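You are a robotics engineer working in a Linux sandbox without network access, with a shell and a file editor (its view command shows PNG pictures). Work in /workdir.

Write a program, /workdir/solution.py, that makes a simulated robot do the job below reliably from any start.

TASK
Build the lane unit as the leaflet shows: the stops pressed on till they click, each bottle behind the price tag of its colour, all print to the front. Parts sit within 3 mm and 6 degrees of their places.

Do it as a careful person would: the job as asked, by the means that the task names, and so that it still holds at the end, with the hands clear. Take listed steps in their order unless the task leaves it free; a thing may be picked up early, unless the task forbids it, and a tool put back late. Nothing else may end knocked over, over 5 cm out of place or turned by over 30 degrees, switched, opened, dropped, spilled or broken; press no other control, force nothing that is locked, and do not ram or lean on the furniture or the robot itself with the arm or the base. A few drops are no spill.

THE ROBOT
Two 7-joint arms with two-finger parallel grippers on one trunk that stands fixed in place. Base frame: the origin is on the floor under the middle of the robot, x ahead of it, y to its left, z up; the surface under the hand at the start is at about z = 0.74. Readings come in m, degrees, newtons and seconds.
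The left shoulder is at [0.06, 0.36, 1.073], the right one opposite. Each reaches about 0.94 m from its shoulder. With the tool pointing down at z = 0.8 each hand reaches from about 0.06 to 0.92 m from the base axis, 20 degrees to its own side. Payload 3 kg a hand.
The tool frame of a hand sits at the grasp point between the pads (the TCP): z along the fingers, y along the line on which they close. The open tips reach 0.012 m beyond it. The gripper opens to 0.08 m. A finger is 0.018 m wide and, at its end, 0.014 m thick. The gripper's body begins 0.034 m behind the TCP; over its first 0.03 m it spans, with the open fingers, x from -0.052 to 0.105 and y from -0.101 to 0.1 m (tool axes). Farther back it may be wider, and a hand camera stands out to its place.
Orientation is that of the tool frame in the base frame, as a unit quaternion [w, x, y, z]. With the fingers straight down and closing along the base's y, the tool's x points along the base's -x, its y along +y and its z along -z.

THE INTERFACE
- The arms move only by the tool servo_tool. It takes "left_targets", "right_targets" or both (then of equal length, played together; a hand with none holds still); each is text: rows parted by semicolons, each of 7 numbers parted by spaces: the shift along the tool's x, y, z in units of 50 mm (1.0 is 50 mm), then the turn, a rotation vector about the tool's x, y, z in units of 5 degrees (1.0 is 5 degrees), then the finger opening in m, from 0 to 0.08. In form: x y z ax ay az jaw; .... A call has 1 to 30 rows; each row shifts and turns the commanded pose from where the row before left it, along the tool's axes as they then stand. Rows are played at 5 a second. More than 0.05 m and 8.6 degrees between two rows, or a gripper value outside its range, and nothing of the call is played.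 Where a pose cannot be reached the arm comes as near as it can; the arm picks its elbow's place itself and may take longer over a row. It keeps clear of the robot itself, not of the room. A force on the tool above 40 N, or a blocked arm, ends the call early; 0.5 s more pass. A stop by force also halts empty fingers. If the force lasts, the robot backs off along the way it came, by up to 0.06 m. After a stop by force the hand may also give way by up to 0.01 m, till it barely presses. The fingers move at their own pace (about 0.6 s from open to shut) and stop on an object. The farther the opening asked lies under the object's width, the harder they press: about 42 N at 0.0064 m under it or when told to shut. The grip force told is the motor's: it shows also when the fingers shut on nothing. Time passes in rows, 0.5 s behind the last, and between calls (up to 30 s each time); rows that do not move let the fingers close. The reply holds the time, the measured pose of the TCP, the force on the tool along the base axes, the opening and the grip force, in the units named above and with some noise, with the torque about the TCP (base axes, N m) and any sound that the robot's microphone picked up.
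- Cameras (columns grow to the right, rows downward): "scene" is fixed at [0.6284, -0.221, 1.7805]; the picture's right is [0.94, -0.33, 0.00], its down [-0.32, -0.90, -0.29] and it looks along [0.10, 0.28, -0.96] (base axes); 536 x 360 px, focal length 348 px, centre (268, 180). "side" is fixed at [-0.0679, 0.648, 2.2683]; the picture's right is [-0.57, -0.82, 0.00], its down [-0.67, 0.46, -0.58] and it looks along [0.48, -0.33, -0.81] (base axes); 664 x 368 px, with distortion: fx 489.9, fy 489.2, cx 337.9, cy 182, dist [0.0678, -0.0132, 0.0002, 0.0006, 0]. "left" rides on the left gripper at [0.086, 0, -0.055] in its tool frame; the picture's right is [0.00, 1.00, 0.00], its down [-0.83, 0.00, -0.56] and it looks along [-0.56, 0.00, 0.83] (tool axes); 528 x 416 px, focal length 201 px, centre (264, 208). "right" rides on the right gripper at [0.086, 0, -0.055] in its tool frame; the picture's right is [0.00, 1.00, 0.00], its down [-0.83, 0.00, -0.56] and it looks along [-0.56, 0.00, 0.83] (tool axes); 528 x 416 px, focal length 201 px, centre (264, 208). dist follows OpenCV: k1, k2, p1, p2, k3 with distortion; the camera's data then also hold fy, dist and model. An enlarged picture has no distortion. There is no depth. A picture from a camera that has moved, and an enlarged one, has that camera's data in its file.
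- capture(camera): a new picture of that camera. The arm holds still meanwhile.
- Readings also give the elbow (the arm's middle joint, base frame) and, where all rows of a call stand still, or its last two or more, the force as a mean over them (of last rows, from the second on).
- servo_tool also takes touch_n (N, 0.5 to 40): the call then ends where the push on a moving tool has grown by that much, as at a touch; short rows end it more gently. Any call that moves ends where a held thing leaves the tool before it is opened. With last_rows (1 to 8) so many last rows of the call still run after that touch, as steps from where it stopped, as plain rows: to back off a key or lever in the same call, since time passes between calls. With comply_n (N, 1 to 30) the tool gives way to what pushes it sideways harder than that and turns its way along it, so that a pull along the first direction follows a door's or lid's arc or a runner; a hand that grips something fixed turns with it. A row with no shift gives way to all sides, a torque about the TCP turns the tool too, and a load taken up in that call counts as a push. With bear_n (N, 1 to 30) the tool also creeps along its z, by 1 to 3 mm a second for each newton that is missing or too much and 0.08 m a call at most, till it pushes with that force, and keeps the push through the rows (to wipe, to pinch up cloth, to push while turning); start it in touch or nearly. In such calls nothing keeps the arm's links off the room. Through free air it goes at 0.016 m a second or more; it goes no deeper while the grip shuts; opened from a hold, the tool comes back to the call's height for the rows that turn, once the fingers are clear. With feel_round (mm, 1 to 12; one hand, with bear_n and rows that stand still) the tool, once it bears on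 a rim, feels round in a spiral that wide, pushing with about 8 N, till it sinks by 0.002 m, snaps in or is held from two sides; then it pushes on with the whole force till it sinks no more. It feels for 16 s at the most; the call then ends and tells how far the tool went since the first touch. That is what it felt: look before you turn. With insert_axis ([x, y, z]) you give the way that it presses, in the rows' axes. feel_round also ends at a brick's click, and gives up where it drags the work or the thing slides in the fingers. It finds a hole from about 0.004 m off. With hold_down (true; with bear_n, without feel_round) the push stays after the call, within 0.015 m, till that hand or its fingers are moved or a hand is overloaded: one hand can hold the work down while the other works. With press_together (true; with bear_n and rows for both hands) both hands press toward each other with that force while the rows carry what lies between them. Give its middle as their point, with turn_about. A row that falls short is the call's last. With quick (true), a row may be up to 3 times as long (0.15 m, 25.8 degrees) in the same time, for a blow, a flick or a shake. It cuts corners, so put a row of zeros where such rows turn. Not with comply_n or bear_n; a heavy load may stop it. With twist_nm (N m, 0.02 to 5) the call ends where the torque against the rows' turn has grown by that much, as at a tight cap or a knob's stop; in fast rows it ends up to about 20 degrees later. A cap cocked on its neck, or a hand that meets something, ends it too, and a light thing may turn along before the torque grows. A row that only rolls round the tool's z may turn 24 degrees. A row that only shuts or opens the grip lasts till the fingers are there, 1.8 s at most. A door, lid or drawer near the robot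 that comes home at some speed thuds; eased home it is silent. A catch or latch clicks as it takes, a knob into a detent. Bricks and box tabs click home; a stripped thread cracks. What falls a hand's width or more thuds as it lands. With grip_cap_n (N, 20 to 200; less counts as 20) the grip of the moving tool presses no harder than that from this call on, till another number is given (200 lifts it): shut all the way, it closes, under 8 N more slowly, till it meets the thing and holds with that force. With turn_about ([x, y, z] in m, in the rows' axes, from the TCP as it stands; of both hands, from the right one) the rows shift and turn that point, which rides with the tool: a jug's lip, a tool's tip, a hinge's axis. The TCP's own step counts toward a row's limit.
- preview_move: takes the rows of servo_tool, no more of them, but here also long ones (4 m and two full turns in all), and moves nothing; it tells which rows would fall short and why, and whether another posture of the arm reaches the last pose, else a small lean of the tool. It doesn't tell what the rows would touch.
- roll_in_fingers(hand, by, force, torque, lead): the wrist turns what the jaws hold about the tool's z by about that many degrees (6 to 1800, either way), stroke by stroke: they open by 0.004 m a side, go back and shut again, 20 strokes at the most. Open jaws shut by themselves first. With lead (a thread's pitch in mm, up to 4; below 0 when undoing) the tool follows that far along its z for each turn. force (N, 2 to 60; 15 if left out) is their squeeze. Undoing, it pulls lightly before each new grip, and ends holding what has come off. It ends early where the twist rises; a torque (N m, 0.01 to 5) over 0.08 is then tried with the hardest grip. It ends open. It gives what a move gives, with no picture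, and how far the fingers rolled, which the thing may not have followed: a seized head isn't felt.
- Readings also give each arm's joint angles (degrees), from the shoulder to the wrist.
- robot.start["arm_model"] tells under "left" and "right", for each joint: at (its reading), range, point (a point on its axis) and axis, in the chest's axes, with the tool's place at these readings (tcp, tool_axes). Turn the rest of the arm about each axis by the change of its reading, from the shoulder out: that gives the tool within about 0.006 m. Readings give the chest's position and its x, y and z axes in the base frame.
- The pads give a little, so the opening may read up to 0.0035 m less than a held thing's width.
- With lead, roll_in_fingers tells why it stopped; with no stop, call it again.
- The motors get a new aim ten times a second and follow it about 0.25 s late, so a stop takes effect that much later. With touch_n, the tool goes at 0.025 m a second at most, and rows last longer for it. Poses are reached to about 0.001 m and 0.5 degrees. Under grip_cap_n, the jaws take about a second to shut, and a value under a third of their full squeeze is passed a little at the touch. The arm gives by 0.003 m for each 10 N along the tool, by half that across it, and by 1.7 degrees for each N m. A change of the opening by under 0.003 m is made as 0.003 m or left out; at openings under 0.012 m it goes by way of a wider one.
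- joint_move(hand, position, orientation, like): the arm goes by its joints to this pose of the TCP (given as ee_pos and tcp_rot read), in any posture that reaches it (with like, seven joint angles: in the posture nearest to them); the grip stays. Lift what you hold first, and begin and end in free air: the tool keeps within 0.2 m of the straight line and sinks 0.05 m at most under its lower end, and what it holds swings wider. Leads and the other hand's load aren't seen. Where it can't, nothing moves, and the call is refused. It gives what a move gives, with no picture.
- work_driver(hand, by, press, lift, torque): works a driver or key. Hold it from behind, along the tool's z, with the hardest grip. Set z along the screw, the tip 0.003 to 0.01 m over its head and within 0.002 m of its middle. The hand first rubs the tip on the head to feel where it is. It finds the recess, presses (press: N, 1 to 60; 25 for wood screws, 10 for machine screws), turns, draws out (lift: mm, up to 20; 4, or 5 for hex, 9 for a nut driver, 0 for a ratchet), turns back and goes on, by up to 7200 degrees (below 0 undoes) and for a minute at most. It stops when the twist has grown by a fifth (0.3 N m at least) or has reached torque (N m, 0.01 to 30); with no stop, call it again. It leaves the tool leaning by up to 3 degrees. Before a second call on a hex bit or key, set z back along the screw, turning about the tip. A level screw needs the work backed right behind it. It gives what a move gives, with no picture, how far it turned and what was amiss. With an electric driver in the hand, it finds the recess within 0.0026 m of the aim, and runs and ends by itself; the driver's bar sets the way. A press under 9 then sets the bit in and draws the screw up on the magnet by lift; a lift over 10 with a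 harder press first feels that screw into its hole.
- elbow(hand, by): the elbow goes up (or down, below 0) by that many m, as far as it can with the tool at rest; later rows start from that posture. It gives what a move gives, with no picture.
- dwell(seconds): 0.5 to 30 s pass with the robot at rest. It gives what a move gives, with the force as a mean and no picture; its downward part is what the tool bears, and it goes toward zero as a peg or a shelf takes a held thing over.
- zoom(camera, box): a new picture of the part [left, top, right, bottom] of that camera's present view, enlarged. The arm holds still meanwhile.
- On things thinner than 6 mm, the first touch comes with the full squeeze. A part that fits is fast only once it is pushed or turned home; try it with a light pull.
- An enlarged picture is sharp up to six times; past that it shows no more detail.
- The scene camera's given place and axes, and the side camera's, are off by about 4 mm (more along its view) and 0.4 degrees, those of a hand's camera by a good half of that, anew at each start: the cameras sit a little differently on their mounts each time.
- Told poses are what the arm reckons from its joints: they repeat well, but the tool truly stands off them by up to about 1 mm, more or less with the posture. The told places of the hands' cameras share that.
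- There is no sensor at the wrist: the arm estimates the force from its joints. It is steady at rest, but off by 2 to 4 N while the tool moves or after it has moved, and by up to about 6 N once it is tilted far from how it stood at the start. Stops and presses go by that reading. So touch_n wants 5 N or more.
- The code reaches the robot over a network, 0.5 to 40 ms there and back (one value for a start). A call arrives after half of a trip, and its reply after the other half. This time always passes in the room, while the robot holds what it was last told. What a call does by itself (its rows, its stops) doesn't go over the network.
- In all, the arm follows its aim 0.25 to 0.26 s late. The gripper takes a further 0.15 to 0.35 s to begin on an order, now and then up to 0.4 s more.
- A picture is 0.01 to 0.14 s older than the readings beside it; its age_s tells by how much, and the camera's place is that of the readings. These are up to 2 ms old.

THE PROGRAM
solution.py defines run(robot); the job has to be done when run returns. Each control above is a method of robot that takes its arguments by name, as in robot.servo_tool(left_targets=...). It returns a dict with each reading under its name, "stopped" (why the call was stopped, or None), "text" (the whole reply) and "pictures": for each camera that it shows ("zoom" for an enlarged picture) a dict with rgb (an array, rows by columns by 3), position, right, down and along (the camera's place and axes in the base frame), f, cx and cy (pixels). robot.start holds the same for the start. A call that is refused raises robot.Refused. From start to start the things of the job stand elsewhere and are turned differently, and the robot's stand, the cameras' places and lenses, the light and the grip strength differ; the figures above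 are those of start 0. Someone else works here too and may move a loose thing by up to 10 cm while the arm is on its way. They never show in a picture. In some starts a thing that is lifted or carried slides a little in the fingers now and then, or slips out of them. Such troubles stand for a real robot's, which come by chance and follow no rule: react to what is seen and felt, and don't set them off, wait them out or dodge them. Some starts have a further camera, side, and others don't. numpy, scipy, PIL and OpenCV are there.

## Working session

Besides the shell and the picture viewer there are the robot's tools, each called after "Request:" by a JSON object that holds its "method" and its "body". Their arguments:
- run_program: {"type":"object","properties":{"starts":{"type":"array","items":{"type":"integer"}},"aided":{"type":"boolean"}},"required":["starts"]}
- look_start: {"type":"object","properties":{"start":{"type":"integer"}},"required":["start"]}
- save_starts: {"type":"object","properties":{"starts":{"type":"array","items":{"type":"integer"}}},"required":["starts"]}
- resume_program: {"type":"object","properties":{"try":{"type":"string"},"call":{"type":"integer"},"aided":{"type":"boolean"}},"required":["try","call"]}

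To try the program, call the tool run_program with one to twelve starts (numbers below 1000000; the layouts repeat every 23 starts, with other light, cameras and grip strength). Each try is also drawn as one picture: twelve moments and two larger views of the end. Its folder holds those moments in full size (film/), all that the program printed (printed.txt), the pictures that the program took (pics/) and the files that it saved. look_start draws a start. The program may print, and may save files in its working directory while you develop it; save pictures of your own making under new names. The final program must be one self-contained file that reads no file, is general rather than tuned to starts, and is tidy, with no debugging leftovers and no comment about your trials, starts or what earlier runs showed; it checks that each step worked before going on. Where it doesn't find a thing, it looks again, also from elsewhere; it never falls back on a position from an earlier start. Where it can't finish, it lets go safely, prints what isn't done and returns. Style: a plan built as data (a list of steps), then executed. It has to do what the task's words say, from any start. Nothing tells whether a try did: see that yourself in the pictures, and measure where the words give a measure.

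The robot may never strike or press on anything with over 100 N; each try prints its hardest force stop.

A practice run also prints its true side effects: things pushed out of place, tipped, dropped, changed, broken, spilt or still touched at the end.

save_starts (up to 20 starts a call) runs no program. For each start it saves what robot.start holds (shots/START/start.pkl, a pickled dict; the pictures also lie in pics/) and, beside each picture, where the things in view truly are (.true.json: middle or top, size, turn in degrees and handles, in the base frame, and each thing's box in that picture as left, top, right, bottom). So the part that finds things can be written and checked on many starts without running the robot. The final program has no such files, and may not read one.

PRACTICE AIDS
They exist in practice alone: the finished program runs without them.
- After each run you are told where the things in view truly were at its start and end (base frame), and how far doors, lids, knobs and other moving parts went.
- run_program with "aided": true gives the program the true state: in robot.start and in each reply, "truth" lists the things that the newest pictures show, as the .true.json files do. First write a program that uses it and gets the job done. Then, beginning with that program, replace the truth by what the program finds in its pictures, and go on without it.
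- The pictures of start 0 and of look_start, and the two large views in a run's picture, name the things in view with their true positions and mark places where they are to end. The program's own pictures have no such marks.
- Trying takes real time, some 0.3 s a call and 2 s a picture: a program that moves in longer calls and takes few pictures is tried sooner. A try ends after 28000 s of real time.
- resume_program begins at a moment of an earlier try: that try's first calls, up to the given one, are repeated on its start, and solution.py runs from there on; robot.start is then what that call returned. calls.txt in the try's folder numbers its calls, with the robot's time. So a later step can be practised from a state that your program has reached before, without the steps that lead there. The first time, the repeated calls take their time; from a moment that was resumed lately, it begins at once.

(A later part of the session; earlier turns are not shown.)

```bash
cd /workdir && cat src/f_plan.py
```

```text
# ---------------------------------------------------------------- grasps and ways

DETOUR, HANDOVER = 25.0, 45.0        # prices of taking a part anew from the table, or from the other hand


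@dataclass(eq=False)
class Grasp:
    pose: np.ndarray         # of the tool, in the part's frame
    width: float
    price: float = 0.0
    shallow: bool = False    # only the finger tips reach the part


@lru_cache(maxsize=None)
def grasps_of(kind):
    found = []
    for grip in kind.grips:
        leans = range(-180, 180, 15) if grip.spare else range(-120, 121, 5)
        for (rank, point), lean, flip in product(enumerate(grip.points), leans, (0, 180)):
            pose = shift(point) @ turn(grip.axis, lean) @ turn(np.cross(Y, grip.axis), 90) @ turn(Z, flip) @ DOWN
            pose = pose @ shift(0, 0, -grip.depth)
            if clearance(hand_shape(grip.width + 6), pose, [(kind.shape, np.eye(4))], 3) > 2.5:
                found.append(Grasp(pose, grip.width, 0.6 * rank + 10 * grip.spare + grip.depth, grip.depth > 8))
    return found


def approach(tool):
    """The side from which the fingers come to a grasp: from above, if the pads allow it."""
    across = tool[:3, 1]
    return unit(Z - across[2] * across) if abs(across[2]) < 0.7 else -tool[:3, 2]


@dataclass(eq=False)
class Stand:
    """A part's pose where it is taken or let go."""
    pose: np.ndarray
    spare: tuple = (16,)     # by how much the jaws may be wider than the part there; the best first
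    price: float = 0.0
    askew: float = 0.0       # of the pads against the part, about its y
    rooms: dict = field(default_factory=dict)

    def tool(self, grasp_poses):
        tools = self.pose @ grasp_poses
        tools[..., :3, :3] = turn(self.pose[:3, 1], self.askew)[:3, :3] @ tools[..., :3, :3]
        return tools


@dataclass(eq=False)
class Move:
    price: float
    arm: Arm
    grasp: Grasp
    start: Stand             # None for a part that is held already
    end: Stand
    final: bool = False      # whether the end is the part's place on the base
    passed: Grasp = None     # with which the other hand takes the part over at the end

    def __lt__(self, other):
        return self.price < other.price


def gap(shape, pose, obstacles, limit=20.0):
    return clearance(shape, pose, obstacles, min(limit, apply(pose, shape.corners)[:, 2].min() - TABLE))


def hands_part(kind, first, second, least):
    """Whether each of two hands can come to its grasp of a part, and leave it, while the other holds on."""
    for (moving, still), back in product(((first, second), (second, first)), (0, 20, 45)):
        hand, pose = hand_shape(moving.width + 14), moving.pose @ shift(0, 0, -back)
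        if (clearance(hand, pose, [(hand_shape(still.width), still.pose)], least) < least
                or (back or moving is second) and clearance(hand, pose, [(kind.shape, np.eye(4))], 3) < 2):
            return False
    return True


class Planner:
    def __init__(self, scene, arms):
        self.scene, self.arms = scene, arms
        self.spurned = []        # parts, arms and grasps that have not worked together
        self.random = np.random.default_rng(0)

    def room(self, thing, stand, grasp):
        """A price for the tightness of a grasp and of the way to it, and the jaws' opening for it."""
        if grasp not in stand.rooms:
            others, tool, best = self.scene.known(thing), stand.tool(grasp.pose), (np.inf, 0)
            fixed, loose = (bodies(other for other in others if other.loose == wanted) for wanted in (False, True))
            poses = [shift(back * approach(tool)) @ tool for back in (0, 12, 30, 60)]
            shut = clearance(hand_shape(grasp.width), tool, fixed, 6)
            for rank, spare in enumerate(stand.spare):
                opening, least = round(max(grasp.width + spare, 12)), shut
                for pose, (obstacles, doubt) in product(poses, ((fixed, 0), (loose, 3))):
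                    if least > 1.2:
                        least = min(least, clearance(hand_shape(opening), pose, obstacles, least + doubt) - doubt)
                if least > 1.2 and all(clearance(hand_shape(opening), pose, [(thing.shape, stand.pose)], 1) > 0
                                       for pose in poses[1:]):
                    best = min(best, (rank + 0.4 * (6 - least) ** 2, opening))
                if least > 5 or least < -8:
                    break
            stand.rooms[grasp] = best
        return stand.rooms[grasp]

    def grounded(self, arm, tools):
        """At which tool poses the hand or wrist would touch the table; in front of it they may be under its top."""
        corners = hand_shape(40).corners @ tools[:, :3, :3].mT + tools[:, None, :3, 3]
        lowest = np.minimum(corners[..., 2].min(axis=1), arm.wrist(tools)[:, 2] - 80)
        return (lowest < TABLE + 1.2) & (corners[..., 0].max(axis=1) > self.scene.top[0, 0] - 14)

    def moves(self, thing, ends, starts=(None,), arms=None, grasps=None, once=True):
        """The ways to take a part from one of the starts to one of the ends with one grasp; the cheapest first."""
        grasps = grasps or grasps_of(thing.kind)
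        poses, queue, used = np.array([g.pose for g in grasps]), [], set()
        for arm, start, end in product(arms or self.arms, starts, ends):
            prices = np.array([g.price for g in grasps])
            for failed in (grasp.pose for *pair, grasp in self.spurned if pair == [thing, arm]):
                prices += 25 * np.exp(-4 * np.sum((poses - failed)[:, :3, :3] ** 2, axis=(1, 2)))
            for stand in filter(None, (start, end)):
                tools = stand.tool(poses)
                prices += stand.price + (arm.strain(tools) + arm.strain(raised(tools, 40))) / 2
                prices += max(0, -arm.side * stand.pose[1, 3]) / 25
                prices[self.grounded(arm, tools)] = np.inf
            queue += [(Move(prices[k], arm, grasps[k], start, end), False) for k in np.flatnonzero(prices < np.inf)]
        heapq.heapify(queue)
        while queue:
            move, priced = heapq.heappop(queue)
            if once and (move.arm, move.grasp) in used:
                continue
            if priced:
                used.add((move.arm, move.grasp))
                yield move
                continue
            for stand in sorted(filter(None, (move.start, move.end)), key=lambda stand: -len(stand.rooms)):
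                move.price += self.room(thing, stand, move.grasp)[0] if move.price < np.inf else 0
            if move.price < np.inf:
                heapq.heappush(queue, (move, True))

    def source(self, thing):
        """Where a part's next move begins.

        The jaws may set a plate upright that leans in a slot, and may meet the board askew, as its rack is far off.
        """
        for arm in self.arms:
            if arm.load is thing:
                return dict(arms=[arm], grasps=[Grasp(inv(arm.grip), arm.width)])
        starts, upright = [Stand(thing.pose, (20, 12, 7))], levelled(thing.pose)
        if thing.kind.rack and upright[2, 2] > 0.9 and 1.5 < angle(thing.pose, upright) < 9:
            starts[0].price = 15
            for price, pivot in ((0, 0 * Z), (8, thing.shape.middle)):
                pose = levelled(thing.pose @ shift(pivot)) @ shift(-pivot)
                sway = 2 * np.linalg.norm(apply(pose - thing.pose, thing.shape.corners), axis=1).max()
                starts.append(Stand(pose, (sway + 14, sway + 4), price))
        elif thing.kind is BOARD:
            starts += [Stand(thing.pose, (20,), 1.5 * abs(slant), slant) for slant in (-4, -2, 2, 4)]
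        return dict(starts=starts)

    def direct(self, thing, goal, source=None):
        move = next(self.moves(thing, [goal], **(source or self.source(thing))), None)
        if move:
            move.final = True
        return move

    def clear_places(self, thing, rest=np.eye(4)):
        """For clear places on the table near the robot, the poses that a part could take there in this attitude."""
        others, shape = self.scene.obstacles(thing), thing.shape
        spots = grid(400, 40) + [620, 0, TABLE]
        prices = np.linalg.norm(spots - thing.middle, axis=1) + 2 * np.abs(spots[:, 0] - 620)
        for spot in spots[np.argsort(prices)[:150]]:
            poses = [on_table(shape, shift(spot) @ turn(Z, yaw) @ rest @ shift(-shape.middle))
                     for yaw in range(-180, 180, 20)]
            poses = [pose for pose in poses if self.scene.margin(apply(pose, shape.corners)).min() > 35
                     and clearance(shape, pose, others, 26) > 25]
            if poses:
                yield poses

    def by_table(self, thing, goal, source, bound):
        """The cheapest move that stands a part on the table so that a new grasp takes it to the goal."""
        best, tips = None, (0, -8, -15) if thing.kind is STOP and thing.pose[2, 2] < 0.9 else (0,)
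        for count, poses in enumerate(islice(self.clear_places(thing), 8)):
            for pose in poses if count < 2 or bound == np.inf else ():
                stands = [Stand(pose @ turn_about(thing.shape.low[0] * X, tip * Y), price=-tip / 4) for tip in tips]
                move = next(self.moves(thing, stands, **source), None)
                if move and move.price + DETOUR < bound:
                    onward = self.direct(thing, goal, dict(starts=[Stand(pose, (20, 12))]))
                    move.price += DETOUR + (onward.price if onward else np.inf)
                    if move.price < bound:
                        best, bound = move, move.price
        return best

    def by_hand(self, thing, ends, source, bound=np.inf, keep=None):
        """The cheapest move that passes a part to the other hand for one of the ends, with a later grasp kept free."""
        best, pairs = None, []
        for arm in source.get("arms", self.arms):
            gives = list(islice(self.moves(thing, [None], **source | dict(arms=[arm])), 30))
            takes = self.moves(thing, ends, arms=[arm.other], grasps=grasps_of(thing.kind)[::3]) if gives else ()
            takes = (take for take in takes if not keep or hands_part(thing.kind, take.grasp, keep, 12))
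            pairs += product(gives, islice(takes, 80))
        for give, take in sorted(pairs, key=lambda pair: pair[0].price + pair[1].price)[:2000]:
            price = give.price + take.price + HANDOVER
            if price + 10 < bound and hands_part(thing.kind, give.grasp, take.grasp, 7):
                strain, pose = self.meeting(thing, give, take)
                if price + strain < bound:
                    bound = price + strain
                    best = Move(bound, give.arm, give.grasp, give.start, Stand(pose), passed=take.grasp)
        return best

    def meeting(self, thing, give, take):
        """A price, and the part's pose in the air where two hands can both hold it."""
        spins = self.random.normal(size=(2000, 4))
        spins[:200, :2] = 0
        poses = np.tile(np.eye(4), (len(spins), 1, 1))
        poses[:, :3, :3] = Rotation.from_quat(spins).as_matrix()
        poses[:, :3, 3] = self.random.uniform([610, -100, TABLE + 110], [660, 100, TABLE + 230], (len(spins), 3))
        poses = poses @ shift(-thing.shape.middle)
        prices, spread = (1 - poses[:, 2, 2]) * thing.shape.extent / 5, 0.0
        for move, back in product((give, take), (0, 90)):
            tools = poses @ move.grasp.pose @ shift(0, 0, -back)
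            prices += move.arm.strain(tools) / 2
            spread += move.arm.side * move.arm.wrist(tools)[:, 1] / 2
        prices += np.maximum(380 - spread, 0) / 15
        obstacles = self.scene.obstacles(thing)
        for k in np.argsort(prices)[:12]:
            held = [(hand_shape(move.grasp.width), poses[k] @ move.grasp.pose) for move in (give, take)]
            if spread[k] > 200 and all(gap(*body, obstacles, 40) > 35 for body in [(thing.shape, poses[k]), *held]):
                return prices[k], poses[k]
        return np.inf, None

    def anywhere(self, thing, source):
        """A move to a clear place of the table, with the part upright if that can be; the board is laid down."""
        as_held = levelled(DOWN @ inv(next(self.moves(thing, [None], **source)).grasp.pose))
        best = turn(X, 50) @ as_held if thing.kind is BOARD else np.eye(4)
        for rest, height in ((best, 0), (as_held, 4), (as_held, 10), (as_held, 18)):
            for poses in islice(self.clear_places(thing, shift(-rest[:3, 3]) @ rest), 8):
                move = next(self.moves(thing, [Stand(raised(pose, height)) for pose in poses], **source), None)
                if move:
                    return move
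        return None

    def brink(self, thing):
        """Where a part that is too wide for the jaws goes next on a clear run out over the table's front edge."""
        flat, others = raised(laid_flat(thing.shape, thing.pose), 1), self.scene.obstacles(thing)
        run = np.linspace(0, self.scene.top[0, 0] + 27 - thing.middle[0], 12)
        for aside in sorted(range(-600, 601, 15), key=abs):
            poses = [shift(ahead, aside, 0) @ flat for ahead in run]
            if all(clearance(thing.shape, pose, others, 12) > 8 for pose in poses):
                return shift(0 if abs(aside) > 15 else run[-1], aside, 0)[:3, 3]
        return run[-1] * X

    def drag_ends(self, thing):
        """Where a part could be drawn to, priced by what it may catch on and by how well it lies there."""
        shape, others, ends = thing.shape, self.scene.obstacles(thing), []
        aim, inset = (self.brink(thing), 22) if thing.kind is BOARD else (None, 40 + shape.extent / 2)
        ways = [apply(turn(Z, heading), 120 * X) for heading in range(0, 360, 20)]
        for way in ways if aim is None else [aim, *ways]:
            snag = 0.0
            for offset in np.outer(np.arange(1, 9) / 8, way):
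                pose, where = shift(offset) @ thing.pose, thing.middle + offset
                snag = max(snag, -clearance(shape, raised(pose, 1.5), others, 0))
                if aim is None:
                    corners = apply(raised(laid_flat(shape, pose), 25), shape.corners)
                    price = sum(70 - other.nearest(apply(inv(at), corners), 70) for other, at in others) / 8
                else:
                    price = np.linalg.norm(aim - offset) / 4
                far = min(np.linalg.norm(where + 25 * Z - arm.shoulder) for arm in self.arms)
                price += 25 * snag + max(0, far - 850) / 2 + np.linalg.norm(offset) / 30
                if np.linalg.norm(offset) > 20 and self.scene.margin(where) > inset:
                    ends.append(Stand(pose, (0,), price))
        return sorted(ends, key=lambda end: end.price)[:40]

    def drag(self, thing):
        """A move in which the finger tips bear on a part that no grasp fits, and draw it to where one does."""
        shape, up, others, touches = thing.shape, thing.pose[2, :3], self.scene.obstacles(thing), []
        (points, normals), half = shape.skin, shape.high - shape.middle
        inner = (half - np.abs(points - shape.middle) > 0.7 * np.minimum(half, 12)) | (np.abs(up) > 0.6)
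        tops = apply(thing.pose, points[(normals @ up > 0.5) & inner.all(axis=1)])
        while len(tops):
            prices = np.linalg.norm((tops - thing.middle)[:, :2], axis=1) / 8 - (tops - thing.middle)[:, 2] / 2
            top = tops[prices.argmin()]
            touches += [Grasp(inv(thing.pose) @ shift(top) @ turn(Z, yaw) @ turn(Y, lean) @ DOWN
                              @ shift(9 * np.sign(lean), 0, -12), 0, prices.min())
                        for yaw, lean in product(range(0, 360, 15), (0, -25, 25, 50))]
            tops = tops[np.linalg.norm(tops - top, axis=1) > shape.extent / (3 if thing.kind is BOARD else 6)]
        moves = self.moves(thing, self.drag_ends(thing), [Stand(thing.pose, (0,))], grasps=touches, once=False)
        for move in islice(moves, 200):
            course = along([stand.tool(move.grasp.pose) for stand in (move.start, move.end)], 10, 5)
            if all(gap(hand_shape(12), pose, others) > 2 and self.scene.margin(pose[:3, 3]) > 15 for pose in course):
                return move
        return None

    def route(self, thing, goal):
        """The next move on a part's way to its goal; where no grasp suits both ends, the part is taken anew."""
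        source = self.source(thing)
        best = self.direct(thing, goal, source)
        if best and best.price < DETOUR + 15:
            return best
        if not any(self.moves(thing, [None], **source)):
            return self.drag(thing) if "starts" in source else None
        if thing.kind is not BOARD:
            best = self.by_table(thing, goal, source, best.price if best else np.inf) or best
        best = self.by_hand(thing, [goal], source, best.price if best else np.inf) or best
        if best:
            return best
        if thing.kind is BOARD:
            last = next(self.moves(thing, [goal]), None)
            return last and self.by_hand(thing, [None], source, keep=last.grasp)
        upright = [Stand(pose) for pose in next(self.clear_places(thing), ())]
        return self.by_hand(thing, upright, source) or self.anywhere(thing, source)

    @staticmethod
    def aloft(arm, pose, height):
        """The pose at another height, drawn in as far as the arm's reach demands."""
        pose = raised(pose, height - pose[2, 3])
        poses = np.array([shift(k * unit((arm.shoulder - pose[:3, 3]) * [1, 1, 0])) @ pose for k in range(0, 200, 2)])
        return poses[np.argmax(arm.stretch(poses) < REACH)]

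    def leeway(self, arm, pose, obstacles):
        """How clear hand, wrist and load are of the obstacles, and how far the load is from the table's edge."""
        wrist = arm.wrist(pose)
        least = gap(hand_shape(max(arm.jaw, round(arm.opening))), pose, obstacles)
        least = min(least, *(shape.nearest(apply(inv(at), wrist[None]), 80) - 60 for shape, at in obstacles))
        if not arm.load:
            return np.array([least, 15])
        held = pose @ arm.grip
        return np.array([gap(arm.load.shape, held, obstacles, least + 10) - 10,
                         self.scene.margin(apply(held, arm.load.shape.middle)) - 25])

    @staticmethod
    def courses(arm, goal):
        """Groups of courses to the goal, the better first: straight or swerving, then by way of an upright tool."""
        start, across = arm.pose, unit(np.cross(Z, (goal - arm.pose)[:3, 3]))

        def upright(part):
            where = between(start, goal, part)[:3, 3]
            twist = np.interp(part, (0, 1), [arm.wrist_angles(end)[2] for end in (start, goal)])
            heading = np.degrees(np.arctan2(*(where - arm.shoulder)[1::-1]))
            return shift(where) @ turn(Z, heading + arm.side * twist) @ DOWN

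        swerves = [[shift(swerve * across) @ between(start, goal, part) for part in (0.15, 0.85)]
                   for swerve in (-70, 70, -140, 140) if arm.load and distance(start, goal) > 100]
        for group in ([[], *swerves], [[upright(0.5)]], [[shift(-90 * X) @ upright(0.5)]],
                      [[upright(part) for part in (0.1, 0.5, 0.9)]]):
            yield [[start, *along([start, *via, goal], 38, 15)] for via in group]

    def skim(self, arm, course, floor, clear):
        """A path along the course that is as low as it can be, with slopes over what is in the way."""
        heights = []
        for pose in course:
            levels = floor + np.arange(0, 300, 15)
            heights.append(next((level for level in levels if clear(self.aloft(arm, pose, level))), None))
            if heights[-1] is None:
                return None
        steps = np.abs(np.subtract.outer(*[np.arange(len(course))] * 2))
        heights = np.max(heights - 30 * np.maximum(steps - 1, 0), axis=1)
        return [*(self.aloft(arm, pose, height) for pose, height in zip(course, heights)), course[-1]]

    def hazard(self, arm, path):
        """A price for carrying the load along a path: high up, or near the table's edge."""
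        corners = [apply(pose @ arm.grip, arm.load.shape.corners) for pose in path] if arm.load else ()
        return sum((c[:, 2].min() - TABLE) * (1 + (90 / max(self.scene.margin(c.mean(0)), 20)) ** 2) for c in corners)

    def way(self, arm, goal):
        """Tool poses that lead to the goal clear of everything on the table."""
        start, obstacles = arm.pose, self.scene.obstacles(arm.load) + [arm.other.hand]
        if clearance(hand_shape(arm.jaw), goal, [arm.other.hand], 30) < (5 if arm.other.load else 30):
            raise Blocked("the other hand is in the way")
        tight = [(self.leeway(arm, end, obstacles) - 1, end) for end in (start, goal)]

        def clear(pose):
            needs = [least + [max(0, np.linalg.norm((pose - end)[:2, 3]) - 30) / 10, -5] for least, end in tight]
            return (arm.stretch(pose) < REACH + 4
                    and np.all(self.leeway(arm, pose, obstacles) >= np.min([(15, 15), *needs], axis=0)))

        low, high = sorted([start[2, 3], goal[2, 3]])
        for group, floor in product(self.courses(arm, goal), (low if arm.load else high, high + 60, high + 150)):
            paths = filter(None, (self.skim(arm, course, floor, clear) for course in group))
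            for path in sorted(paths, key=lambda path: self.hazard(arm, path)):
                if all(map(clear, along([start, *path], 15, 8))) and arm.can_follow(path):
                    return path
        raise Blocked(f"the {arm.name} hand has no clear way")

    def post(self, arm, target, tool, opening):
        """A pose from which an arm watches the other one at work on the target, well clear of it."""
        working = [(hand_shape(opening), raised(tool, height)) for height in (0, 60, 120)]
        obstacles = working + self.scene.obstacles(arm.other.load)
        best = (-np.inf, arm.aside)
        for azimuth, reach, elevation in product((55, 40, 70, 25), (380, 450, 520), (40, 30)):
            pose = viewing(target, -arm.side * azimuth, elevation, reach)
            least = gap(hand_shape(80), pose, obstacles, 70)
            if arm.strain(pose) < np.inf and least > 40:
                eye = apply(inv(tool), apply(pose, MOUNT[:3, 3]))
                hidden = hand_shape(opening).hides(eye, apply(inv(tool), target + grid(40, 20))).any(axis=1).mean()
                merit = least - abs(azimuth - 55) / 2 - reach / 10 + elevation / 2 - 60 * hidden
                best = max(best, (merit, pose), key=lambda item: item[0])
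        return best[1]

    def lookout(self, target, azimuth):
        """The free arm, and its pose, that sees a place best from this side; None if neither can."""
        obstacles, best = self.scene.obstacles(), (np.inf, None)
        for arm, elevation, reach in product(self.arms, (55, 70, 40), (280, 360, 450)):
            pose = viewing(target, azimuth, elevation, reach)
            price = arm.strain(pose) + reach / 40 + abs(elevation - 55) / 5 + max(0, -arm.side * pose[1, 3]) / 25
            if price < best[0] and not arm.load and gap(hand_shape(80), pose, obstacles, 60) > 50:
                best = (price, (arm, pose))
        return best[1]
```

```bash
cd /workdir && cat src/g_cell.py
```

```text
# ---------------------------------------------------------------- handling

SIDES = ((10, 170), (50, 200), (-15, 300), (80, 120), (20, 420))      # azimuths and distances from the middle


def around(point, reach):
    return point + reach * np.vstack([np.eye(3), -np.eye(3)]) * [1, 1, 0.4]


@dataclass
class Entry:
    """How a held part stands to its place on the base."""
    arm: Arm
    base: Thing
    seat: np.ndarray
    slant: np.ndarray = field(default_factory=lambda: np.eye(4))

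    def tip(self, degrees, inset):
        """Makes a long part go in with the corner on the hand's side first, this far from the end of its slot."""
        side = np.sign(inv(self.arm.grip)[1, 3] + 10 * self.arm.side)
        corner = side * self.arm.load.shape.high[1] * Y
        self.slant = shift(-side * inset * Y) @ turn_about(corner, -side * degrees * X)

    def tool(self, height):
        return raised(self.base.pose @ self.seat, height) @ self.slant @ inv(self.arm.grip)

    def offsets(self):
        corners = self.arm.load.shape.corners
        return apply(inv(self.base.pose @ self.seat) @ self.arm.load.pose - self.slant, corners[corners[:, 2] < 1])

    def height(self):
        return self.offsets()[:, 2].max()

    def stray(self):
        return np.abs(self.offsets()[:, :2]).max()


class Cell:
    """Both arms at work on the scene."""

    def __init__(self, robot):
        self.arms = left, right = Arm(robot, "left"), Arm(robot, "right")
        left.other, right.other = right, left
        self.scene = Scene()
        self.planner = Planner(self.scene, self.arms)

    def park(self, arm):
        """Moves a hand aside, by its joints if they are wound or allow no straight way."""
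        try:
            if not arm.at(arm.aside):
                arm.follow(self.planner.way(arm, arm.aside))
            if not arm.wound:
                return
        except Blocked:
            arm.feel(self.planner.aloft(arm, arm.pose, max(arm.pose[2, 3], arm.aside[2, 3])), 15)
        if arm.pose[2, 3] > TABLE + 220:
            arm.swing(arm.aside)

    def go(self, arm, goal):
        """Moves a hand over everything on the table; if need be, the other one makes way and its own arm unwinds."""
        hindrances = [arm.other] * (not arm.other.load)
        hindrances.insert(0 if arm.wound else 1, arm)
        while not arm.at(goal):
            try:
                return arm.follow(self.planner.way(arm, goal))
            except Blocked:
                if not hindrances:
                    raise
                self.park(hindrances.pop(0))

    def go_to_work(self, arm, goal):
        """The same, with room left in the joints for the moves that follow."""
        if not arm.wound:
            self.go(arm, goal)
        if arm.wound:
            self.park(arm)
            self.go(arm, goal)

    def look_from(self, arm, pose, points=None):
        """A list with the picture from there; empty if the hand cannot get there."""
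        try:
            self.go(arm, pose)
        except Blocked:
            return []
        return [arm.look(points)]

    def overview(self, arm):
        """Calibrates an arm's camera over the table and takes its first picture."""
        arm.jaw = 80
        home = shift(680, arm.side * 235, TABLE + 310) @ DOWN
        for lean in (0, 20, -15):
            arm.follow([raised(arm.pose, max(0, home[2, 3] - arm.pose[2, 3])), home @ turn(Y, lean)])
            arm.set_jaw(80)
            if arm.calibrate():
                break
        picture = arm.look()
        spots = grid(200, 10) + [770, home[1, 3], TABLE]
        arm.table_tone = np.median(tones(picture.sample(picture.rgb, spots[picture.shows(spots)])), axis=0)
        picture.table_tone = arm.table_tone
        self.scene.find_top(picture)
        return picture

    def wide_views(self, azimuth, across):
        """A picture from each free hand, of its own side of the table."""
        return [picture for arm in self.arms if not arm.load for picture in self.look_from(
            arm, viewing(np.array([760, arm.side * across, TABLE]), -arm.side * azimuth, 50, 400))]

    def close_views(self, target, reach, azimuths=(-50, 50, 0)):
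        """Pictures of one place from several sides."""
        lookouts = filter(None, (self.planner.lookout(target, azimuth) for azimuth in azimuths))
        return [picture for arm, pose in lookouts for picture in self.look_from(arm, pose, around(target, reach))]

    def survey(self):
        pictures = [self.overview(arm) for arm in self.arms] + self.wide_views(55, 230)
        self.find_base(pictures)
        self.scene.find_leaflet(pictures)
        self.look_for(self.scene.parts, pictures)
        self.scene.note_racks()

    def look_for(self, things, pictures=()):
        """Finds these things in the pictures at hand, or else in new ones from other sides."""
        pictures = list(pictures)
        for side in (None, *SIDES):
            if side:
                pictures = pictures[-2:] + self.wide_views(*side)
            for thing in things:
                if pictures and (thing.pose is None or not thing.faced and thing.was is None):
                    self.scene.find(thing, pictures)
            if all(thing.pose is not None and (thing.faced or thing.was is not None) for thing in things):
                return

    def find_base(self, pictures=()):
        self.scene.base.lose()
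        self.look_for([self.scene.base], pictures)
        if self.scene.base.pose is None:
            raise Trouble("the base is nowhere to be seen")

    def find_again(self, thing, place):
        """Looks for a lost part where it was and then all over the table, till a close look bears it out."""
        scene, pictures = self.scene, []
        hints = near_places(place) if thing.was is not None and distance(thing.was, place) < 120 else []
        for side in SIDES if thing.was is None else (None, *SIDES):
            if side is None:
                pictures = self.close_views(np.append(thing.was[:2, 3], TABLE + 20), 170)
            else:
                pictures = pictures[-2:] + self.wide_views(*side)
            share = scene.find(thing, pictures, hints) if pictures else 0.0
            if share and (side or share < 0.65 or not (thing.resting and thing.faced)):
                close = self.close_views(thing.middle, thing.shape.extent + 30, (20, -70, 70))
                share = scene.find(thing, close, hints) if close else share
            if share > 0.5:
                return
            thing.pose = None
        raise Trouble("the part is nowhere to be seen")

    def goal(self, kind, seat):
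        return Stand(self.scene.base.pose @ seat, (20, 12) if kind is BOARD else (8, 5))

    def watch(self, move, tool):
        target = self.scene.base.pose[:3, 3] * 0.4 + move.end.pose[:3, 3] * 0.6 + 25 * Z
        return self.planner.post(move.arm.other, target, tool, move.grasp.width + 8)

    def reach_for(self, thing, move):
        """Brings a hand over a part and looks; gives the move made to fit, or None if the part is not as expected."""
        scene, arm, tool, before = self.scene, move.arm, move.start.tool(move.grasp.pose), thing.pose
        post = self.watch(move, move.end.pose @ move.grasp.pose) if move.final else arm.other.aside
        self.go(arm.other, post if arm.side * (tool - post)[1, 3] > 280 else arm.other.aside)
        arm.jaw = move.start.rooms[move.grasp][1]
        above = shift(45 * approach(tool)) @ tool
        above = self.planner.aloft(arm, above, max(above[2, 3], TABLE + 130))
        back = shift(-70 * tool[:3, 2] * [1, 1, 0]) @ above
        if tool[2, 2] < -0.8 or arm.strain(back) == np.inf or gap(hand_shape(arm.jaw), back, scene.obstacles()) < 15:
            back = above
        self.go_to_work(arm, back)
        pictures = [arm.look()]
        near = [part for part in scene.known(thing) if part.loose and distance(part.pose, before) < 200] + [thing]
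        for part in near:
            scene.check(part, pictures)
        if any(part.pose is None for part in near):
            return None
        if distance(thing.pose, before) > 10 or angle(thing.pose, before) > 15:
            return None
        self.go(arm, above)
        ends = [None if move.passed else move.end]
        fitted = next(self.planner.moves(thing, ends, self.planner.source(thing)["starts"], [arm], [move.grasp]), None)
        return fitted and replace(move, start=fitted.start)

    def close_on(self, arm, thing, grasp, tool, side):
        """Comes to a grasp from this side and shuts the fingers; backs off if they do not hold the part."""
        before, opening = shift(45 * side) @ tool, arm.jaw
        arm.follow([before], 15)
        arm.settle(before, 1.5)
        met = arm.feel(tool @ shift(0, 0, 3 * grasp.shallow), 7)
        if not met or grasp.shallow and distance(arm.pose, tool) < 4:
            if not grasp.shallow:
                arm.settle(tool, 0.7, tries=3)
            arm.set_jaw(0)
            if max(grasp.width - 4, 2) < arm.opening < grasp.width + 2.5:
                arm.load, arm.grip, arm.width = thing, inv(grasp.pose), grasp.width
                return
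            arm.set_jaw(opening)
        arm.follow([before], 15)
        raise Blocked("the fingers do not get hold of the part")

    def take(self, thing, move):
        arm, tool = move.arm, move.start.tool(move.grasp.pose)
        arm.jaw = opening = move.start.rooms[move.grasp][1]
        self.close_on(arm, thing, move.grasp, tool, approach(tool))
        thing.sunk = 0.0
        lifted = raised(arm.pose, 20 + max(thing.kind.rack, 0 if thing.resting else thing.kind.rim, -arm.height))
        if arm.feel(lifted, 18) and arm.feel(lifted, 12):
            arm.release(opening)
            thing.lose()
            raise Blocked("the part is stuck")

    def balance(self, arm, board, opening):
        """The board stands free only if it is let go quite upright, so the fingers right it till it stays."""
        seat, place = board.seat, arm.pose
        for _ in range(8):
            arm.release(arm.width + 3)
            arm.rest(2)
            arm.set_jaw(opening)
            arm.rest()
            pictures, freedoms = self.look_at_base(arm, board)
            if not freedoms or self.scene.sits(board, pictures) or board.pose is None:
                return
            fault, back = inv(self.scene.base.pose @ seat) @ board.pose, self.scene.base.pose[:3, 0]
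            board.seat = seat
            if np.abs(fault[:3, 3]).max() > 3 or angle(fault, np.eye(4)) > 5:
                return
            place = shift(-0.7 * np.sign(fault[0, 2]) * back) @ place
            arm.settle(place, 0.2, lambda: abs((arm.pose - place)[:3, 3] @ back), gain=1.0)
            arm.set_jaw(0)
        arm.set_jaw(opening)

    def let_go(self, move):
        arm, opening = move.arm, move.end.rooms[move.grasp][1]
        if arm.load.kind is BOARD and move.final:
            self.balance(arm, arm.load, opening)
        else:
            arm.release(opening)
        clear = shift(25 * approach(arm.pose)) @ arm.pose
        arm.follow([clear, self.planner.aloft(arm, clear, arm.pose[2, 3] + 70)], 15)

    def set_down(self, thing, move):
        arm, tool = move.arm, move.end.pose @ move.grasp.pose
        self.go(arm, raised(tool, 30))
        arm.feel(raised(tool, -5), 7)
        self.let_go(move)
        thing.pose = laid_flat(thing.shape, thing.pose)

    def drag(self, thing, move):
        """Bears on a part with the finger tips and draws it along; it has to be looked for afterwards."""
        arm, tool = move.arm, move.start.tool(move.grasp.pose)
        arm.jaw, others = 0, self.scene.obstacles(thing)
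        arm.follow([raised(tool, 15)], 15)
        if arm.feel(raised(tool, -20), 6):
            legs = round(distance(move.start.pose, move.end.pose) / 15)
            leg = shift((move.end.pose - move.start.pose)[:3, 3] / legs)
            for _ in range(legs):
                rows = np.vstack([np.zeros((2, 6)), arm.rows([arm.pose, leg @ arm.pose], 5)])
                if (gap(hand_shape(0), leg @ arm.pose, others) < 1.5
                        or arm.play(rows, bear_n=6, insert_axis=list(-arm.pose[2, :3]))):
                    break
        thing.pose = shift(0.7 * (arm.pose - tool)[:3, 3] * [1, 1, 0]) @ thing.pose
        thing.lose()
        arm.follow([self.planner.aloft(arm, arm.pose, arm.pose[2, 3] + 70)], 15)

    def hand_over(self, thing, move):
        giver, taker, grasp = move.arm, move.arm.other, move.passed
        self.go(giver, move.end.pose @ move.grasp.pose)
        taker.jaw = grasp.width + 14
        self.go_to_work(taker, thing.pose @ grasp.pose @ shift(0, 0, -90))
        giver.rest()
        self.scene.in_hand(thing, [arm.look(around(thing.middle, thing.shape.extent + 20)) for arm in (giver, taker)])
        giver.grip, tool = inv(giver.pose) @ thing.pose, thing.pose @ grasp.pose
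        if angle(tool, taker.pose) < 30 and hands_part(thing.kind, Grasp(inv(giver.grip), giver.width), grasp, 3):
            self.close_on(taker, thing, grasp, tool, -tool[:3, 2])
            giver.release(giver.width + 14)
            giver.follow([giver.pose @ shift(0, 0, -90)], 15)
            self.go(giver, giver.aside)

    def look_at_base(self, arm, thing):
        """A picture from each hand of a part at the base, and the freedoms of the base and the cameras in them."""
        under = np.vstack([thing.corners * [1, 1, 0] + [dx, dy, TABLE] for dx, dy in product((-55, 55), repeat=2)])
        pictures = [arm.look(np.vstack([thing.corners, under])),
                    arm.other.look(np.vstack([thing.corners, self.scene.base.corners]))]
        if arm.load:
            thing.pose = arm.pose @ arm.grip
        return pictures, self.scene.register(pictures)

    def measure(self, arm):
        """Finds how the held part and the base stand to each other; tells whether the base is still there."""
        arm.rest()
        pictures, freedoms = self.look_at_base(arm, arm.load)
        if freedoms:
            self.scene.in_hand(arm.load, pictures, freedoms)
            arm.grip = inv(arm.pose) @ arm.load.pose
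        return bool(freedoms)

    def build_in(self, thing, move, seat):
        """Lines a held part up with its place and lowers it home; leaves off if the grasp no longer suits."""
        arm, rim, entry = move.arm, thing.kind.rim, Entry(move.arm, self.scene.base, seat)
        post = self.watch(move, entry.tool(0))
        for attempt in range(5):
            if thing.kind is BOARD:
                entry.tip(6, 4)
            if not attempt:
                self.go_to_work(arm, entry.tool(rim + 35))
                self.go(arm.other, post)
                if arm.feel(entry.tool(rim + 10), 8):
                    arm.follow([raised(arm.pose, 8)])
            if not self.measure(arm):
                arm.follow([self.planner.aloft(arm, arm.pose, arm.pose[2, 3] + 90)], 15)
                return self.find_base()
            if distance(inv(arm.grip), move.grasp.pose) > 5 or angle(inv(arm.grip), move.grasp.pose) > 5:
                return arm.follow([raised(arm.pose, 20)], 15)
            near = entry.stray() < 2.5
            arm.follow([entry.tool(max(entry.height(), rim + 6))], 15)
            if arm.feel(entry.tool(rim + 3), 8) or not near:
                continue
            arm.settle(entry.tool(rim + 3), 0.3, entry.stray, 8)
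            if self.lower(arm, entry):
                thing.seat = seat
                return self.let_go(move)
            arm.feel(raised(arm.pose, rim + 10 - entry.offsets()[:, 2].min()), 18)
        raise Blocked("the part does not go into its place")

    def lower(self, arm, entry):
        """Lowers a part that is lined up, and presses a stop on; tells whether it went home."""
        kind, arm.clicked = arm.load.kind, False
        arm.feel(entry.tool(-5), 6)
        smooth = entry.height() < 2.5
        if entry.height() > 5:
            arm.play(np.zeros((5, 6)), bear_n=8, feel_round=3, insert_axis=list(-arm.pose[2, :3]))
            arm.follow([entry.tool(entry.height())], 15)
            arm.feel(entry.tool(-5), 6)
        if kind is BOARD:
            return entry.height() < 5 and self.level(arm, entry)
        if kind is not STOP:
            return smooth or entry.height() < 6 and self.measure(arm) and entry.height() < 2.5
        for force in (26, 33):
            if entry.height() < 7 and not arm.clicked:
                arm.press(force)
        return arm.clicked

    def level(self, arm, entry):
        """Draws the board's first corner to the end of the slot and lets the other one down after it."""
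        for degrees, inset, height in ((2.6, -1, 10), (0, -1, 9), (0, 0, -5)):
            entry.tip(degrees, inset)
            if arm.feel(entry.tool(height), 7) and height > 0:
                return False
        if entry.height() > 5 or not self.measure(arm) or entry.height() > 2.5:
            return False
        arm.settle(entry.tool(entry.height()), 0.8, tries=3)
        return True

    def confirm(self, arm, thing):
        """Looks whether a part that was just let go sits in its place; a stop has shown that by its click."""
        if thing.kind is not STOP:
            pictures, freedoms = self.look_at_base(arm, thing)
            if freedoms and not self.scene.sits(thing, pictures):
                raise Trouble("the part does not sit in its place")

    def install(self, thing, seat):
        """Brings a part to its place on the base, by as many grasps as that takes."""
        for _ in range(10):
            for other in self.scene.parts:
                if other is not thing and other.pose is None and other.was is not None:
                    with suppress(Trouble):
                        self.find_again(other, self.scene.base.pose @ seat)
            if thing.pose is None:
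                self.find_again(thing, self.scene.base.pose @ seat)
            goal = self.goal(thing.kind, seat)
            move = self.planner.route(thing, goal)
            if thing.kind is not STOP and not any(arm.load for arm in self.arms):
                if in_place(thing, goal.pose, 3.5 if move and move.final else 6):
                    thing.seat = seat
                    return
            if move is None:
                if not any(arm.load for arm in self.arms):
                    thing.lose()
                raise Trouble("no grasp suits the part")
            try:
                self.carry_out(thing, move, seat)
            except Blocked:
                self.planner.spurned.append((thing, move.arm, move.grasp))
                raise
            if thing.seat is not None:
                return self.confirm(move.arm, thing)
        raise Trouble("the part cannot be brought to its place")

    def carry_out(self, thing, move, seat):
        if move.start:
            move = self.reach_for(thing, move)
            if move is None:
                return
            if not move.grasp.width:
                return self.drag(thing, move)
            self.take(thing, move)
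        if move.final:
            self.build_in(thing, move, seat)
        elif move.passed:
            self.hand_over(thing, move)
        else:
            self.set_down(thing, move)

    def inspect(self):
        """Looks the unit over from both sides; parts that are out of place become loose again."""
        scene = self.scene
        pictures = self.close_views(scene.base.middle + 65 * Z, 190, (-45, 45))
        if pictures and scene.register(pictures):
            for part in scene.parts:
                if part.seat is not None and part.kind is not STOP:
                    scene.sits(part, pictures)

    def back_off(self, put_down):
        """Lifts the hands clear after a trouble and, if asked, puts a held part on the table."""
        for arm in self.arms:
            if arm.pose[2, 3] < TABLE + 110:
                arm.feel(self.planner.aloft(arm, arm.pose, arm.pose[2, 3] + 60 - min(arm.height, 0)), 15)
            move = put_down and arm.load and self.planner.anywhere(arm.load, self.planner.source(arm.load))
            if move:
                self.set_down(arm.load, move)

    def withdraw(self):
        for arm in self.arms:
            self.go(arm, arm.aside)
```

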